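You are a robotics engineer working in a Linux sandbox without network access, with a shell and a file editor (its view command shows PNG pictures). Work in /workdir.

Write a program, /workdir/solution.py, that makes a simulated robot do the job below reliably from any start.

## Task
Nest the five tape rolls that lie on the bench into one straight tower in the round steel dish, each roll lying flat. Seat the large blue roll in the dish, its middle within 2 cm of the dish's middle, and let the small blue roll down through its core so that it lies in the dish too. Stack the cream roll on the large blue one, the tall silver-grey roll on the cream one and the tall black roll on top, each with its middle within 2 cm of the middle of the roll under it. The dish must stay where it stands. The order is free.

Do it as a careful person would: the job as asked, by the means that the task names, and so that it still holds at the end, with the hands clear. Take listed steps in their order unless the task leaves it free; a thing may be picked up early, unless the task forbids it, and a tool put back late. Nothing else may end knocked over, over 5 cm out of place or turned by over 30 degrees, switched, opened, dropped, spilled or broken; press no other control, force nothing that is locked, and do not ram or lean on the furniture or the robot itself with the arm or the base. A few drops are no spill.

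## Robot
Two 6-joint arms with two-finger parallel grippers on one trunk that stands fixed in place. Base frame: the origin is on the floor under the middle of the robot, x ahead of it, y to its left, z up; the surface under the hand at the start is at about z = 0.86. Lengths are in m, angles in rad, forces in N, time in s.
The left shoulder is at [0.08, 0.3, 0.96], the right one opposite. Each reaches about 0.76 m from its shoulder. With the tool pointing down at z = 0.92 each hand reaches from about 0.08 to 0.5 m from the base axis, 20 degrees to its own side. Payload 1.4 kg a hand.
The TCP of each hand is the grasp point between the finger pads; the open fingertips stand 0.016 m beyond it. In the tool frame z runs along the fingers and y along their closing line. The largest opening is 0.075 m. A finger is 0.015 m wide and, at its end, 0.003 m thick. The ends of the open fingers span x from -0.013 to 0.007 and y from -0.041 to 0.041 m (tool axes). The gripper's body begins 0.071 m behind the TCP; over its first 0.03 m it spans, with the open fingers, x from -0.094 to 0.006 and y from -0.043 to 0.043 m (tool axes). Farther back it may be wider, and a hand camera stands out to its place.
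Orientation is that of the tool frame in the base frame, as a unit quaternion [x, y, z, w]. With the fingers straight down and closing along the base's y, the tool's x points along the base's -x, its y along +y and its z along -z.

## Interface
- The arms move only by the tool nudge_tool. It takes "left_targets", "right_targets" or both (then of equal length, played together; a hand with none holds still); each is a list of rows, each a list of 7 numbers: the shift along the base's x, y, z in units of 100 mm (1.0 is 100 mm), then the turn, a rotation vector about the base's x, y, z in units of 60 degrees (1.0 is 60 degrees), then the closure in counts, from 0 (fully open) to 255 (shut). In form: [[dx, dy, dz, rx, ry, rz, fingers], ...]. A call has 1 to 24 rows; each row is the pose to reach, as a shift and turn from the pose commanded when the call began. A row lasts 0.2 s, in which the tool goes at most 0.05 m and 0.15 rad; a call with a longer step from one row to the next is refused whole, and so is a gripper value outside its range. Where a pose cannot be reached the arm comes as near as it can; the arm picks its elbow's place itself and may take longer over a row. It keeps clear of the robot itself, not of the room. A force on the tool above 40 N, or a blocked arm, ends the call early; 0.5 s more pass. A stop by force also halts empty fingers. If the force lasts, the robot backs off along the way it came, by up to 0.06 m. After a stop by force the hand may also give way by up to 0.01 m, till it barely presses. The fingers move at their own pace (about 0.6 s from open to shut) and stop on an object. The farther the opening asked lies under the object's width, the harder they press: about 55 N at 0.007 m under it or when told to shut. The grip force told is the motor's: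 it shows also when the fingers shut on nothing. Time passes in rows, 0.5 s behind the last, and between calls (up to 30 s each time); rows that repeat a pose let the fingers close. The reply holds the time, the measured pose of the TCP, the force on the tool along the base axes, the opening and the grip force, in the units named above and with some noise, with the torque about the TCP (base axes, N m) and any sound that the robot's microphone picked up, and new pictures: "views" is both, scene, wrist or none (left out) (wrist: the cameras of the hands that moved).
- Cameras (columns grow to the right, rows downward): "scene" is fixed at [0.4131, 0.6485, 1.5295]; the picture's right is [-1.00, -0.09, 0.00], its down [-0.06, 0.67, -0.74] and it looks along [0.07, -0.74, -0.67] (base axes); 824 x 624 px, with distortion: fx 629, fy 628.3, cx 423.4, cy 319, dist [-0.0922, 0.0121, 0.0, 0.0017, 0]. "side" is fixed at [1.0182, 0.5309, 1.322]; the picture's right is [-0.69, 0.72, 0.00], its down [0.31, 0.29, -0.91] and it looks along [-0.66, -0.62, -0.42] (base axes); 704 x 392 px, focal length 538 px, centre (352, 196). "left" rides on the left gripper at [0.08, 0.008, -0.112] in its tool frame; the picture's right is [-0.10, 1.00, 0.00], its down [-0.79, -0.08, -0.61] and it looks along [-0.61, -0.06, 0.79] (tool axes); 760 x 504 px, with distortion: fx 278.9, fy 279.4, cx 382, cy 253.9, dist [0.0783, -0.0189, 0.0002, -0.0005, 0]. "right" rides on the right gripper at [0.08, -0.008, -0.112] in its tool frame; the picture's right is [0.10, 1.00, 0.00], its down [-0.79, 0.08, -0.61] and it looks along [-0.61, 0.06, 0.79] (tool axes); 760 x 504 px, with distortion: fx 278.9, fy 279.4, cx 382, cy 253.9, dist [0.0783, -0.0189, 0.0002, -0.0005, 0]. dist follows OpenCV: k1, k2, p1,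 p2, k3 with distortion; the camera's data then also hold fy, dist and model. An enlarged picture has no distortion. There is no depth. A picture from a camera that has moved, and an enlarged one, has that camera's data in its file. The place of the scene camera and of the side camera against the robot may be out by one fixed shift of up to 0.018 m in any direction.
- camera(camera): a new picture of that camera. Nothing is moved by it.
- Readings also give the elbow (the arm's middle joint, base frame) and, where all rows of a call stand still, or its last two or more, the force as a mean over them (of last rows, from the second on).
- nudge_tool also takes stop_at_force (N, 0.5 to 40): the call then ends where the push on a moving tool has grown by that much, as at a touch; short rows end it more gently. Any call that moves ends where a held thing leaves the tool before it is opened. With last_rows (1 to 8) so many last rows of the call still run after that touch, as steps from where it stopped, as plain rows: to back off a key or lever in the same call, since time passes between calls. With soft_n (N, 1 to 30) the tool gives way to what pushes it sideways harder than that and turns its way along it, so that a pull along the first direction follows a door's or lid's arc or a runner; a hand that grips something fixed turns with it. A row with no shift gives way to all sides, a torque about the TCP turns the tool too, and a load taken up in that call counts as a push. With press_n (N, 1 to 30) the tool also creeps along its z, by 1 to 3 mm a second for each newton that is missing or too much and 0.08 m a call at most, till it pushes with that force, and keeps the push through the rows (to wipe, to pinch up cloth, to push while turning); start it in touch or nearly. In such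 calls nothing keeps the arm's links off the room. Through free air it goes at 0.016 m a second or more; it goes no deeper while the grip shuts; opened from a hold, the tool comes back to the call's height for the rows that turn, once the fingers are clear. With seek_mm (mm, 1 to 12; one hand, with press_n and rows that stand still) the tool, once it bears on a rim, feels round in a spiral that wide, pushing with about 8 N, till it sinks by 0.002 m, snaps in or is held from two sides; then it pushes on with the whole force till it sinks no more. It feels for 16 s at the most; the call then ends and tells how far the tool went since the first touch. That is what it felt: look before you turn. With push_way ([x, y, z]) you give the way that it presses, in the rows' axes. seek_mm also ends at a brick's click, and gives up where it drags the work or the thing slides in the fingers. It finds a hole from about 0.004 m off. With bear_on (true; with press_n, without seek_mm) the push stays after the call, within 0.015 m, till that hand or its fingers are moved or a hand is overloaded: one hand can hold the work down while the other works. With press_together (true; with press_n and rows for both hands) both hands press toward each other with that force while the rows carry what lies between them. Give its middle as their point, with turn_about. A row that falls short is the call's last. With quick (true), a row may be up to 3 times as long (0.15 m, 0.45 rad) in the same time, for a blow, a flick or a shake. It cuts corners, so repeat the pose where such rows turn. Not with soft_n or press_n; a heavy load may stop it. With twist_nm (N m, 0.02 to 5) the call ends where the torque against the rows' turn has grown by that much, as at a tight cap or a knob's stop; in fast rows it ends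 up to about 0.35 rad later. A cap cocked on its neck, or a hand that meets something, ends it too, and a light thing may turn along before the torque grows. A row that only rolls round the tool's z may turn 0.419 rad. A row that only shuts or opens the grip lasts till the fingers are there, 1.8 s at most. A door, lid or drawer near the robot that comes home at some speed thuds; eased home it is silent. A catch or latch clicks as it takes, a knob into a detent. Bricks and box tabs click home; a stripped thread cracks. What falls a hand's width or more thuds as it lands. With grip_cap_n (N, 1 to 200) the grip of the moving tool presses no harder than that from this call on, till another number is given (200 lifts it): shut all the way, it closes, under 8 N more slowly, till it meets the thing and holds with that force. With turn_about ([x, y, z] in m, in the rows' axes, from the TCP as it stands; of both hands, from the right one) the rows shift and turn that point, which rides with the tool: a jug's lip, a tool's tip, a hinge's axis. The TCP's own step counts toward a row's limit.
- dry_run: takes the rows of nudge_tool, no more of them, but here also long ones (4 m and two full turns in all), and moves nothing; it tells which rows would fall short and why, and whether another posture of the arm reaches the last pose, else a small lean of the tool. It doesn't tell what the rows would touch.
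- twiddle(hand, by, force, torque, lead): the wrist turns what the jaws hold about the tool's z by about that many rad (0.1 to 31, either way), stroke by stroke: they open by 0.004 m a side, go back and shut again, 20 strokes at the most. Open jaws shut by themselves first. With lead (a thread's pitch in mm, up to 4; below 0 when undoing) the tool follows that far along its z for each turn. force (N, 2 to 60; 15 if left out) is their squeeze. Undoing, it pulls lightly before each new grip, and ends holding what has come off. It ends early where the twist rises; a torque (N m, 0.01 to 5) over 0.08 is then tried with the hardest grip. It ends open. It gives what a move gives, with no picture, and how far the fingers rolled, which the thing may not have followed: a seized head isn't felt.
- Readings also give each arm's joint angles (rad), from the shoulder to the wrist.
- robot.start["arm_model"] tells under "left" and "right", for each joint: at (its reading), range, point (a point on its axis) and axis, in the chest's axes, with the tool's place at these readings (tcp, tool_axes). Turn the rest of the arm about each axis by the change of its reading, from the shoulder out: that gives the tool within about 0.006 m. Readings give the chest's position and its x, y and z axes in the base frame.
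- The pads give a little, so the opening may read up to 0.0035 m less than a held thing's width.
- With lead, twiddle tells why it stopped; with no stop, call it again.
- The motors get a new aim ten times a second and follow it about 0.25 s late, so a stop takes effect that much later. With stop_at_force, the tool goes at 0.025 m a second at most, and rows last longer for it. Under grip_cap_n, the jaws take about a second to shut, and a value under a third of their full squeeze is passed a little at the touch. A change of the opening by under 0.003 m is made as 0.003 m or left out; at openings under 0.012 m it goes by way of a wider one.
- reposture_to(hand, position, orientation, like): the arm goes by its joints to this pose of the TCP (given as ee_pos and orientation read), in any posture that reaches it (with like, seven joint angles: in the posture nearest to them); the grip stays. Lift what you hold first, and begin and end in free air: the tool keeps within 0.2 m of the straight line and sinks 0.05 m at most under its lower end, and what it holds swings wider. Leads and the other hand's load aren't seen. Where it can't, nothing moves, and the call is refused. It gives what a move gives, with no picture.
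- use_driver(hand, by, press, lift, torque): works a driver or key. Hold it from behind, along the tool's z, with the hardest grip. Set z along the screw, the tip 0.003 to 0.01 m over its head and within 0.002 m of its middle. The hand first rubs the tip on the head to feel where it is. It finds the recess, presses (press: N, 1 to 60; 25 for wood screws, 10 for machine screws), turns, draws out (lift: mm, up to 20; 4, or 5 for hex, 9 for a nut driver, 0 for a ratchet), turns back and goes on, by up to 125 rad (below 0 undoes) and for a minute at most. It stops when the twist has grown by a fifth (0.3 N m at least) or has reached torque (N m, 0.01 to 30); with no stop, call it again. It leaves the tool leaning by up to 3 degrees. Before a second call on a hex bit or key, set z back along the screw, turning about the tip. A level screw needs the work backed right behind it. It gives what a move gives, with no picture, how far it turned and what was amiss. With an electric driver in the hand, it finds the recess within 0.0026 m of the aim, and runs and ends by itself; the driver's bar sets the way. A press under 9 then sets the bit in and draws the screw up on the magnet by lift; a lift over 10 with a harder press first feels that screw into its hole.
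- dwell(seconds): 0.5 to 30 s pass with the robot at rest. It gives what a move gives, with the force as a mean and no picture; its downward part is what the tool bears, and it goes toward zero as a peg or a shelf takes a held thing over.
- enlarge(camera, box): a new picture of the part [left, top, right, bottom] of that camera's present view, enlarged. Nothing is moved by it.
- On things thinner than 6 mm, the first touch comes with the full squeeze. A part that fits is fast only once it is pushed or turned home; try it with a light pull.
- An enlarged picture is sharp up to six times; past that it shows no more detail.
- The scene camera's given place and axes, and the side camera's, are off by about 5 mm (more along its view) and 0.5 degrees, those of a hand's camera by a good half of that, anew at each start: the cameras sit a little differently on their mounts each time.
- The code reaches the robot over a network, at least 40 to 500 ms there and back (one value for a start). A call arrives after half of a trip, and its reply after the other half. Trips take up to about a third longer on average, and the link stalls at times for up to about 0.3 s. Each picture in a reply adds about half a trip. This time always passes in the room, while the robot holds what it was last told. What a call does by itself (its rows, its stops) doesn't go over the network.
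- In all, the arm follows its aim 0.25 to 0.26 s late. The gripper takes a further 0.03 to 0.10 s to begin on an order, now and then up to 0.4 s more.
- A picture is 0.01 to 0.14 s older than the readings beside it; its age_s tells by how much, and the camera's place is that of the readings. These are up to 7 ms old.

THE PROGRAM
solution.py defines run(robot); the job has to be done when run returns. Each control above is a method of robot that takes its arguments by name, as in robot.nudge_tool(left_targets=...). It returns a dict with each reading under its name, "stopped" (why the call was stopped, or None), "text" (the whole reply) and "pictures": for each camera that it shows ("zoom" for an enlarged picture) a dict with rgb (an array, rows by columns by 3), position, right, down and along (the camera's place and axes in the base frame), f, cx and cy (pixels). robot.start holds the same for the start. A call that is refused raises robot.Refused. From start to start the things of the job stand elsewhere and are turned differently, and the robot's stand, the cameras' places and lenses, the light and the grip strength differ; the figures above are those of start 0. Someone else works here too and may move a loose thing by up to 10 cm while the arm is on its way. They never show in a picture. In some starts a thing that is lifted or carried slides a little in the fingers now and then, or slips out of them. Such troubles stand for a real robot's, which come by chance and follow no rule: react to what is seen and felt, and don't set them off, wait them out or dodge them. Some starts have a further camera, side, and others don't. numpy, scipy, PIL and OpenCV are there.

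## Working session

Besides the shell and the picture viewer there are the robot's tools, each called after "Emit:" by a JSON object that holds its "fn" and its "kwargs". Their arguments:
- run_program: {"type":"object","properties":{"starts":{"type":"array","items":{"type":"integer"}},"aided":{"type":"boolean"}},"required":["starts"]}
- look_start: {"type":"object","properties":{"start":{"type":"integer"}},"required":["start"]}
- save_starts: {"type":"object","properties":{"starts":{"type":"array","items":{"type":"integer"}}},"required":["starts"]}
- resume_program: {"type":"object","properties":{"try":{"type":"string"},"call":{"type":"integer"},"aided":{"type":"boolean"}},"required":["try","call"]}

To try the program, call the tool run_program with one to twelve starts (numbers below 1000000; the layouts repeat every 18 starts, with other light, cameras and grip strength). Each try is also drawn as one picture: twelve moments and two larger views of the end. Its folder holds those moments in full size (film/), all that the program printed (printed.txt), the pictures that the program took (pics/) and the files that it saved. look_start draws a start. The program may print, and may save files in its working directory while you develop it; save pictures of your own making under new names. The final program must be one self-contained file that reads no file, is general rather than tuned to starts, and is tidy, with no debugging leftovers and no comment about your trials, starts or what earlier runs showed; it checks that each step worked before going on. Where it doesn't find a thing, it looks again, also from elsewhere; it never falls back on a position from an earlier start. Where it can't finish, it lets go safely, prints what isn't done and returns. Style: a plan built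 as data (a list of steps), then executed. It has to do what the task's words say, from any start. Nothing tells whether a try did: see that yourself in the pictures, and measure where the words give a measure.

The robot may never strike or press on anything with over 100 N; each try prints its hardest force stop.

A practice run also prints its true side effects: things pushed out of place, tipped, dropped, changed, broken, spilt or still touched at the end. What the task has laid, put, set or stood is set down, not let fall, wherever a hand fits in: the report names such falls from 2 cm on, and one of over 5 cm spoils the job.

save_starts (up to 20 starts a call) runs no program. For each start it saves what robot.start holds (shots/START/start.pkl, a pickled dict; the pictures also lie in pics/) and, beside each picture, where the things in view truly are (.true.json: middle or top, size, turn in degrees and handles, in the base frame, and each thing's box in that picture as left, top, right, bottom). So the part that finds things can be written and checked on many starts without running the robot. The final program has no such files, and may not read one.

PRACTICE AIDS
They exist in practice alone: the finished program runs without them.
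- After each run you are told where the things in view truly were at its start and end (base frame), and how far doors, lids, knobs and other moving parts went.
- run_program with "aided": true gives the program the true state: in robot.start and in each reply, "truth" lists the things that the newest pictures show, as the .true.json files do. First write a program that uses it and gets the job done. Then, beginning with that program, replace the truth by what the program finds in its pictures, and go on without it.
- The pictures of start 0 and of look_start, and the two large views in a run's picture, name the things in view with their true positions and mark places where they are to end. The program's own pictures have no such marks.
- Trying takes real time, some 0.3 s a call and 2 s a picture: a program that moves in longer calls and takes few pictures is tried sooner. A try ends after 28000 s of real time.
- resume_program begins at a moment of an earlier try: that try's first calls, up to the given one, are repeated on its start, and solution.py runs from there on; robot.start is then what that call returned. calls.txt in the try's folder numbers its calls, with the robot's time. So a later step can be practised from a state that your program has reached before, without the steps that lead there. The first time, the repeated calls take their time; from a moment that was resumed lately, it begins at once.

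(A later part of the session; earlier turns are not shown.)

View /workdir/m0.png

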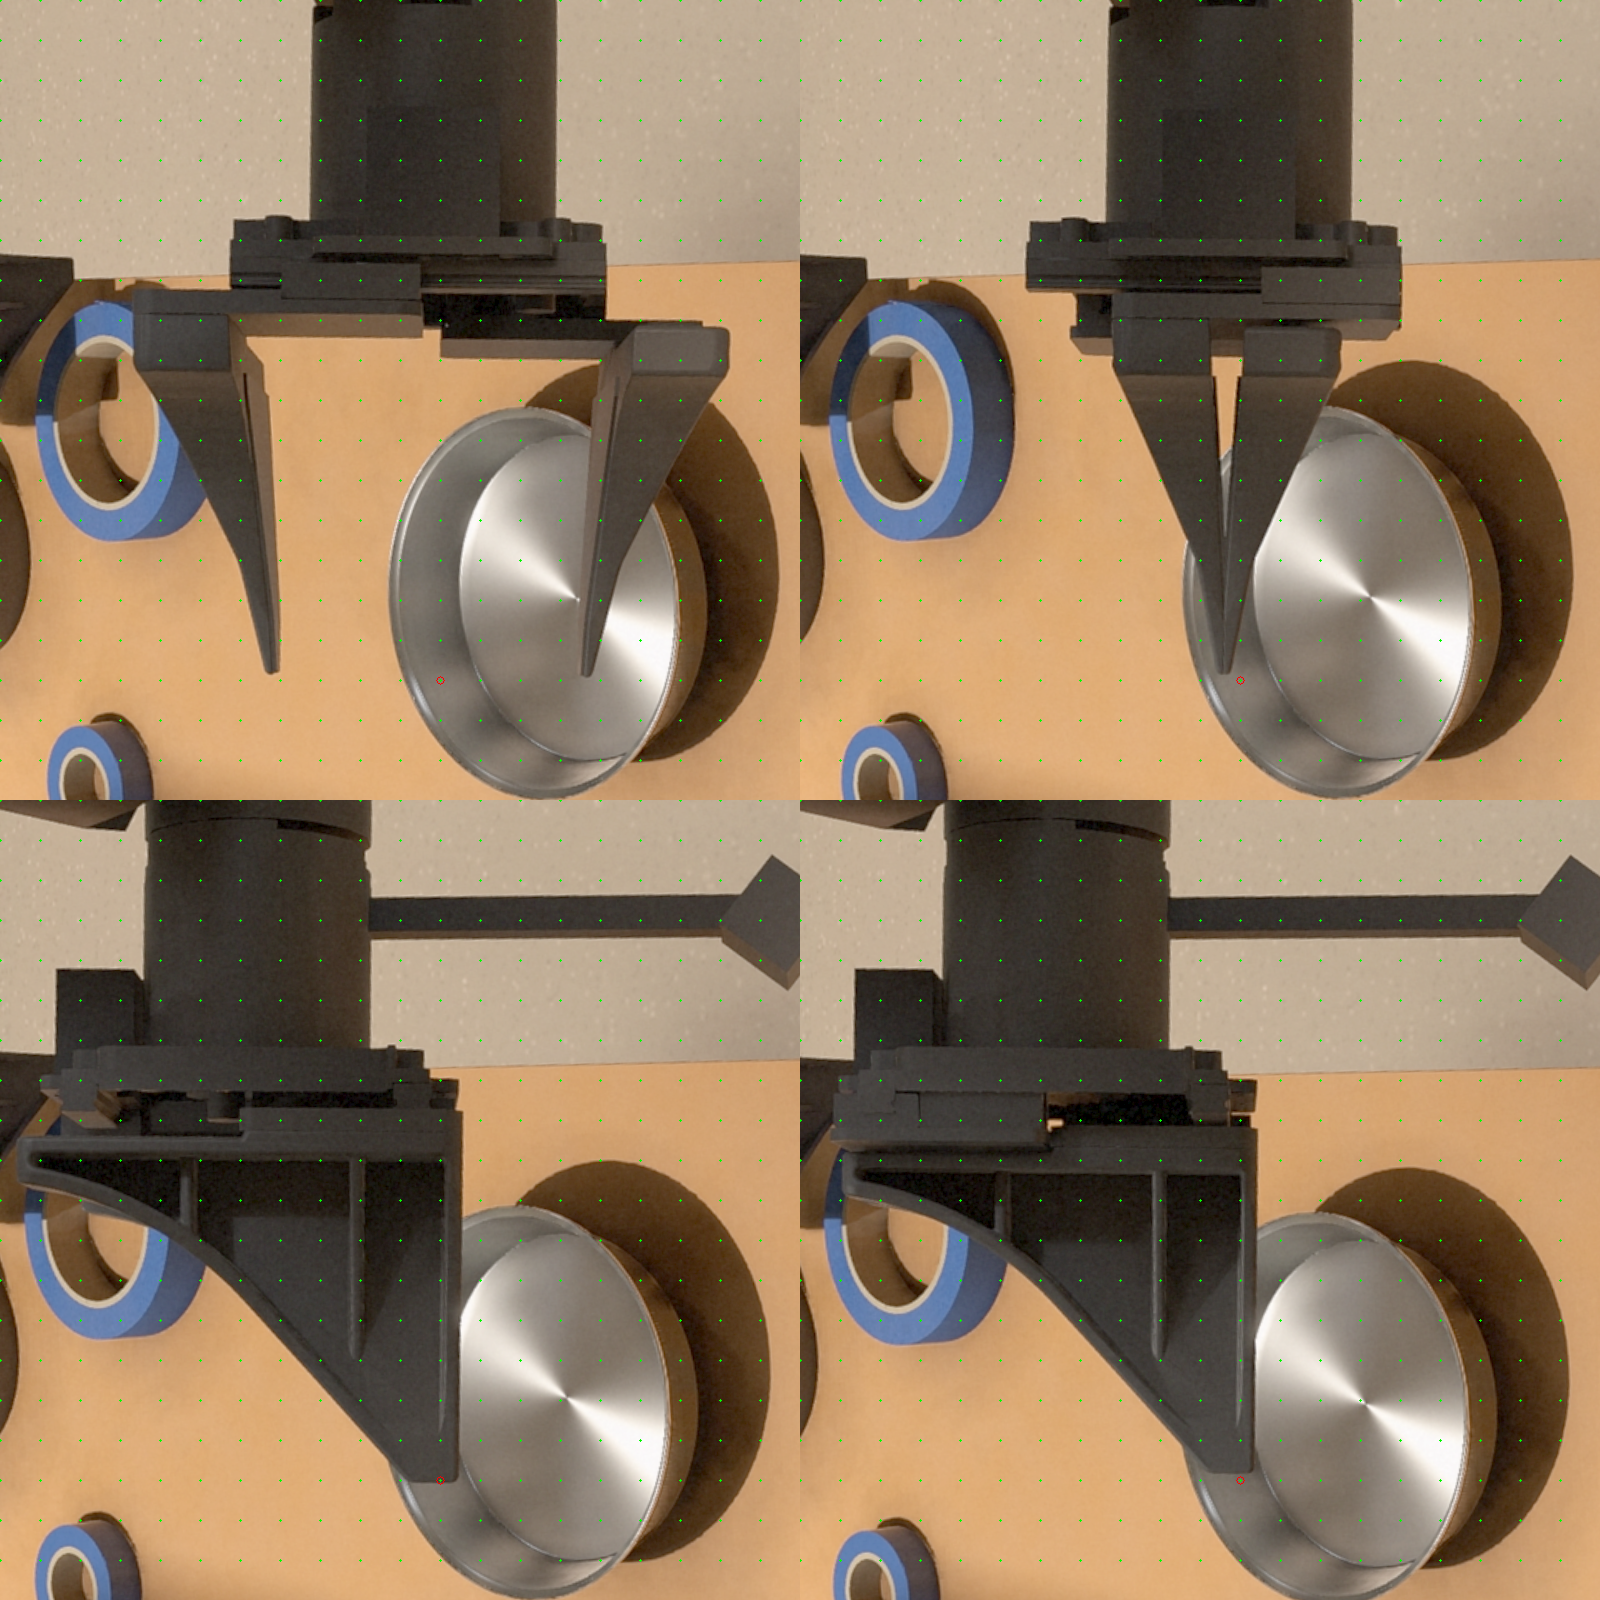

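```bash
cd /workdir; cat > dev/geom0.py <<'E'
import pickle, numpy as np, cv2
from scipy.optimize import least_squares
from scipy.ndimage import map_coordinates, gaussian_filter1d
L=pickle.load(open('runs/002_start0/log.pkl','rb'))
Z=[r['pictures']['zoom'] for t,r in L if t=='zoom']
def rect(pic,c,half,S=5000):
    X,Y=np.meshgrid(np.arange(-half,half,1/S),np.arange(-half,half,1/S))
    P=np.dstack([c[0]+X,c[1]+Y,0*X+c[2]])-pic['position']
    z=P@pic['along']; mx=pic['cx']-.5+pic['f']*(P@pic['right'])/z; my=pic['cy']-.5+pic['f']*(P@pic['down'])/z
    return cv2.remap(pic['rgb'],mx.astype('f'),my.astype('f'),cv2.INTER_LINEAR)
def proj(pic,P):
    P=P-pic['position'];z=P@pic['along']; return np.stack([pic['cx']-.5+pic['f']*(P@pic['right'])/z,pic['cy']-.5+pic['f']*(P@pic['down'])/z],-1)
a=np.linspace(0,2*np.pi,180,endpoint=False); U=np.stack([np.cos(a),np.sin(a),0*a],1)
def prof(pic,c,rs):
    im=np.log(pic['rgb'].astype('f')+15)
    uv=proj(pic,c+U[:,None]*rs[None,:,None])
    return np.stack([map_coordinates(im[...,k],[uv[...,1],uv[...,0]],order=1,mode='nearest') for k in range(3)],-1)
items=[('dish',0,[.529,.066,.902],[.075]),('blue',1,[.469,-.22,.885],[.038,.0405,.056]),('small',2,[.649,-.248,.879],[.0175,.0205,.031]),('grey',3,[.61,.28,.908],[.038,.0405,.0575]),('cream',4,[.466,.264,.885],[.038,.0405,.056]),('black',5,[.542,-.375,.908],[.038,.0405,.0575]),('dishside',6,[.529,.066,.902],[.075])]
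from scipy.optimize import minimize
for n,i,c,R in items:
    pic=Z[i]; c=np.array(c); rs=np.arange(.012,.08,.0001)
    def sc(x,w):
        s=0
        for r in R[-1:]+R[:1]:
            p=prof(pic,c+x*1e-3,np.array([r-w,r+w])); s+=np.minimum(np.linalg.norm(p[:,1]-p[:,0],axis=1),.5).mean()
        return -s
    best=min(((sc(np.array([x,y,0]),.002),x,y) for x in range(-28,29,4) for y in range(-28,29,4))) if 0 else None
    im=np.log(pic['rgb'].astype('f')+15)
    def prof(pic,c,rs):
        uv=proj(pic,c+U[:,None]*rs[None,:,None]).astype('f')
        return cv2.remap(im,uv[...,0],uv[...,1],cv2.INTER_LINEAR,borderMode=cv2.BORDER_REPLICATE)
    _,x,y=min((sc(np.array([x,y,0]),.0015),x,y) for x in range(-30,31,1) for y in range(-30,31,1))
    x=np.array([x,y,0.])
    for w in (.001,.0005,.0003):
        x=minimize(sc,x,args=(w,),method='Nelder-Mead',options=dict(initial_simplex=x+np.vstack([np.zeros(3),np.eye(3)[:2],pic['along']*8]))).x
    p=prof(pic,c+x*1e-3,rs); g=np.median(np.linalg.norm(gaussian_filter1d(p,2,axis=1,order=1),axis=2),0)
    pk=[(round(rs[k]*1000,1),round(float(g[k]),3)) for k in range(1,len(rs)-1) if g[k]>g[k-1] and g[k]>g[k+1] and g[k]>.006]
    print(n,np.round(x,1),pk)
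    if n.startswith('dish'):
        for dz in np.arange(-.043,-.033,.001):
            rs=np.arange(.058,.07,.0001)
            p=prof(pic,c+x*1e-3+[0,0,dz],rs); g=np.linalg.norm(gaussian_filter1d(p,2,axis=1,order=1),axis=2).mean(0)
            print('  ',round(dz,4),round(rs[g.argmax()]*1000,1),g.max())
        cv2.imwrite(f'm{int(n!="dish")}.png',rect(pic,c+x*1e-3,.085)[:,:,::-1])
E
python3 dev/geom0.py
```

```text
dish [-12.5  -4.8  -4.9] [(np.float64(34.4), 0.006), (np.float64(34.8), 0.007), (np.float64(35.3), 0.006), (np.float64(35.8), 0.006), (np.float64(66.6), 0.006), (np.float64(66.8), 0.006), (np.float64(68.6), 0.008), (np.float64(69.3), 0.012), (np.float64(70.2), 0.012), (np.float64(70.5), 0.012), (np.float64(70.7), 0.012), (np.float64(71.1), 0.015), (np.float64(71.4), 0.015), (np.float64(71.7), 0.017), (np.float64(72.1), 0.016), (np.float64(73.0), 0.02), (np.float64(73.4), 0.024), (np.float64(74.4), 0.079), (np.float64(75.1), 0.093), (np.float64(75.6), 0.057)]
   -0.043 68.3 0.018757693
   -0.042 67.3 0.019267006
   -0.041 69.1 0.020814683
   -0.04 69.5 0.021526387
   -0.039 68.7 0.022773443
   -0.038 58.5 0.032856114
   -0.037 59.2 0.035778414
   -0.036 60.0 0.038604334
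   -0.035 60.8 0.039337236
   -0.034 61.6 0.041287594
blue [-13.1  -2.5  -2.8] [(np.float64(13.4), 0.006), (np.float64(15.0), 0.006), (np.float64(15.8), 0.006), (np.float64(17.0), 0.006), (np.float64(17.6), 0.006), (np.float64(18.6), 0.006), (np.float64(22.7), 0.006), (np.float64(28.5), 0.006), (np.float64(31.9), 0.006), (np.float64(33.8), 0.006), (np.float64(34.3), 0.006), (np.float64(36.2), 0.006), (np.float64(36.6), 0.006), (np.float64(37.9), 0.153), (np.float64(41.1), 0.153), (np.float64(56.0), 0.138)]
small [-12.9  -3.7  -3. ] [(np.float64(12.3), 0.009), (np.float64(12.7), 0.009), (np.float64(13.1), 0.008), (np.float64(13.5), 0.009), (np.float64(13.8), 0.009), (np.float64(14.2), 0.009), (np.float64(14.4), 0.009), (np.float64(14.8), 0.008), (np.float64(15.0), 0.008), (np.float64(15.2), 0.008), (np.float64(15.4), 0.008), (np.float64(15.6), 0.008), (np.float64(16.1), 0.01), (np.float64(17.2), 0.259), (np.float64(20.4), 0.179), (np.float64(30.9), 0.156), (np.float64(31.1), 0.164)]
grey [-12.3  -3.4  -2.6] [(np.float64(12.4), 0.007), (np.float64(15.7), 0.007), (np.float64(16.2), 0.007), (np.float64(16.4), 0.007), (np.float64(16.7), 0.007), (np.float64(16.9), 0.007), (np.float64(17.3), 0.007), (np.float64(17.6), 0.006), (np.float64(17.9), 0.006), (np.float64(18.3), 0.006), (np.float64(18.5), 0.006), (np.float64(19.4), 0.006), (np.float64(20.5), 0.006), (np.float64(23.8), 0.006), (np.float64(26.7), 0.006), (np.float64(29.4), 0.006), (np.float64(29.9), 0.006), (np.float64(30.1), 0.006), (np.float64(31.0), 0.006), (np.float64(37.8), 0.218), (np.float64(40.9), 0.06), (np.float64(57.6), 0.122)]
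cream [-12.6  -2.8  -2.4] [(np.float64(18.5), 0.006), (np.float64(20.0), 0.006), (np.float64(20.3), 0.006), (np.float64(21.0), 0.007), (np.float64(21.4), 0.006), (np.float64(21.9), 0.006), (np.float64(22.1), 0.006), (np.float64(22.3), 0.006), (np.float64(23.7), 0.006), (np.float64(24.5), 0.007), (np.float64(24.9), 0.007), (np.float64(25.2), 0.006), (np.float64(25.5), 0.007), (np.float64(26.2), 0.006), (np.float64(26.9), 0.007), (np.float64(27.1), 0.006), (np.float64(27.3), 0.006), (np.float64(27.5), 0.006), (np.float64(28.0), 0.006), (np.float64(28.6), 0.007), (np.float64(28.8), 0.007), (np.float64(29.3), 0.007), (np.float64(29.5), 0.007), (np.float64(29.7), 0.006), (np.float64(30.0), 0.006), (np.float64(30.2), 0.007), (np.float64(30.4), 0.007), (np.float64(31.0), 0.007), (np.float64(31.3), 0.006), (np.float64(31.5), 0.007), (np.float64(31.8), 0.007), (np.float64(32.1), 0.007), (np.float64(32.4), 0.007), (np.float64(32.7), 0.007), (np.float64(33.1), 0.007), (np.float64(33.3), 0.007), (np.float64(33.7), 0.007), (np.float64(34.1), 0.007), (np.float64(34.5), 0.007), (np.float64(34.8), 0.008), (np.float64(35.1), 0.007), (np.float64(35.7), 0.008), (np.float64(36.0), 0.007), (np.float64(36.5), 0.008), (np.float64(36.7), 0.008), (np.float64(37.9), 0.187), (np.float64(41.0), 0.082), (np.float64(56.0), 0.155)]
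black [-13.   -6.   -4.9] [(np.float64(23.2), 0.006), (np.float64(26.0), 0.006), (np.float64(27.8), 0.006), (np.float64(28.3), 0.006), (np.float64(28.5), 0.006), (np.float64(30.4), 0.006), (np.float64(35.7), 0.006), (np.float64(36.5), 0.007), (np.float64(37.0), 0.011), (np.float64(37.9), 0.149), (np.float64(41.0), 0.254), (np.float64(43.1), 0.006), (np.float64(43.3), 0.006), (np.float64(43.7), 0.006), (np.float64(44.2), 0.006), (np.float64(44.4), 0.007), (np.float64(44.9), 0.006), (np.float64(45.1), 0.007), (np.float64(45.5), 0.006), (np.float64(46.3), 0.007), (np.float64(46.9), 0.006), (np.float64(47.2), 0.006), (np.float64(47.9), 0.006), (np.float64(48.4), 0.006), (np.float64(49.0), 0.006), (np.float64(49.2), 0.006), (np.float64(49.7), 0.006), (np.float64(49.9), 0.006), (np.float64(50.3), 0.006), (np.float64(50.5), 0.006), (np.float64(51.2), 0.006), (np.float64(52.3), 0.007), (np.float64(52.6), 0.007), (np.float64(54.7), 0.006), (np.float64(55.0), 0.006), (np.float64(55.2), 0.007), (np.float64(55.7), 0.006), (np.float64(55.9), 0.006), (np.float64(56.4), 0.008), (np.float64(57.6), 0.176)]
dishside [-12.9  -2.3  -5.3] [(np.float64(12.4), 0.007), (np.float64(12.6), 0.007), (np.float64(13.2), 0.008), (np.float64(13.8), 0.006), (np.float64(14.1), 0.007), (np.float64(14.3), 0.006), (np.float64(14.5), 0.006), (np.float64(14.9), 0.007), (np.float64(15.1), 0.007), (np.float64(15.3), 0.008), (np.float64(16.1), 0.007), (np.float64(69.6), 0.007), (np.float64(70.0), 0.008), (np.float64(70.5), 0.008), (np.float64(70.9), 0.007), (np.float64(71.1), 0.009), (np.float64(71.6), 0.011), (np.float64(72.2), 0.012), (np.float64(72.6), 0.011), (np.float64(72.9), 0.011), (np.float64(74.9), 0.107)]
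   -0.043 61.2 0.025945647
   -0.042 61.6 0.022490261
   -0.041 61.6 0.020393401
   -0.04 61.8 0.018756831
   -0.039 62.3 0.01820724
   -0.038 59.1 0.017386895
   -0.037 58.5 0.019597242
   -0.036 69.5 0.02181887
   -0.035 58.4 0.03270841
   -0.034 59.6 0.036183156
```

```bash
cd /workdir; cat > dev/geom1.py <<'E'
import pickle, numpy as np, cv2
L=pickle.load(open('runs/002_start0/log.pkl','rb'))
Z=[r['pictures']['zoom'] for t,r in L if t=='zoom']
def proj(pic,P):
    P=P-pic['position'];z=P@pic['along']; return np.stack([pic['cx']-.5+pic['f']*(P@pic['right'])/z,pic['cy']-.5+pic['f']*(P@pic['down'])/z],-1)
a=np.linspace(0,2*np.pi,180,endpoint=False); U=np.stack([np.cos(a),np.sin(a),0*a],1)
ims=[]
for i,off in ((0,[-12.7,-3.3,-3.3]),(6,[-12.9,-2.3,-5.3])):
    pic=Z[i]; c=np.array([.529,.066,.902])+np.array(off)*1e-3
    im=np.log(pic['rgb'].astype('f')+15)
    res=[]
    for dz in np.arange(-.043,-.028,.0005):
        for r in np.arange(.058,.068,.00025):
            v=[]
            for w in (-.0004,.0004):
                uv=proj(pic,c+[0,0,dz]+U*(r+w)).astype('f'); v.append(cv2.remap(im,uv[None,:,0],uv[None,:,1],cv2.INTER_LINEAR)[0])
            far=U@pic['along']>-.2
            res.append((np.minimum(np.linalg.norm(v[0]-v[1],axis=1),.3)[far].mean(),dz,r))
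    res.sort(reverse=True); print(np.round(res[:4],4))
    _,dz,r=res[0]
    out=pic['rgb'][:,:,::-1].copy()
    for rr,z,col in ((.075,0,(0,255,0)),(r,dz,(0,0,255)),(0.0001,dz,(0,0,255)),(.063,-.042,(255,0,0))):
        for u in proj(pic,c+[0,0,z]+U[::3]*rr): cv2.circle(out,(int(round(u[0])),int(round(u[1]))),1,col,-1)
    ims.append(cv2.resize(out,(900,int(out.shape[0]*900/out.shape[1]))))
h=max(i.shape[0] for i in ims)
cv2.imwrite('m0.png',np.hstack([np.pad(i,((0,h-i.shape[0]),(0,0),(0,0))) for i in ims]))
E
python3 dev/geom1.py
```

```text
[[ 0.2772 -0.0295  0.0635]
 [ 0.2753 -0.0285  0.063 ]
 [ 0.274  -0.03    0.0638]
 [ 0.2733 -0.029   0.0632]]
[[ 0.2611 -0.03    0.0632]
 [ 0.2611 -0.03    0.063 ]
 [ 0.2566 -0.0305  0.0638]
 [ 0.2551 -0.0295  0.0628]]
```

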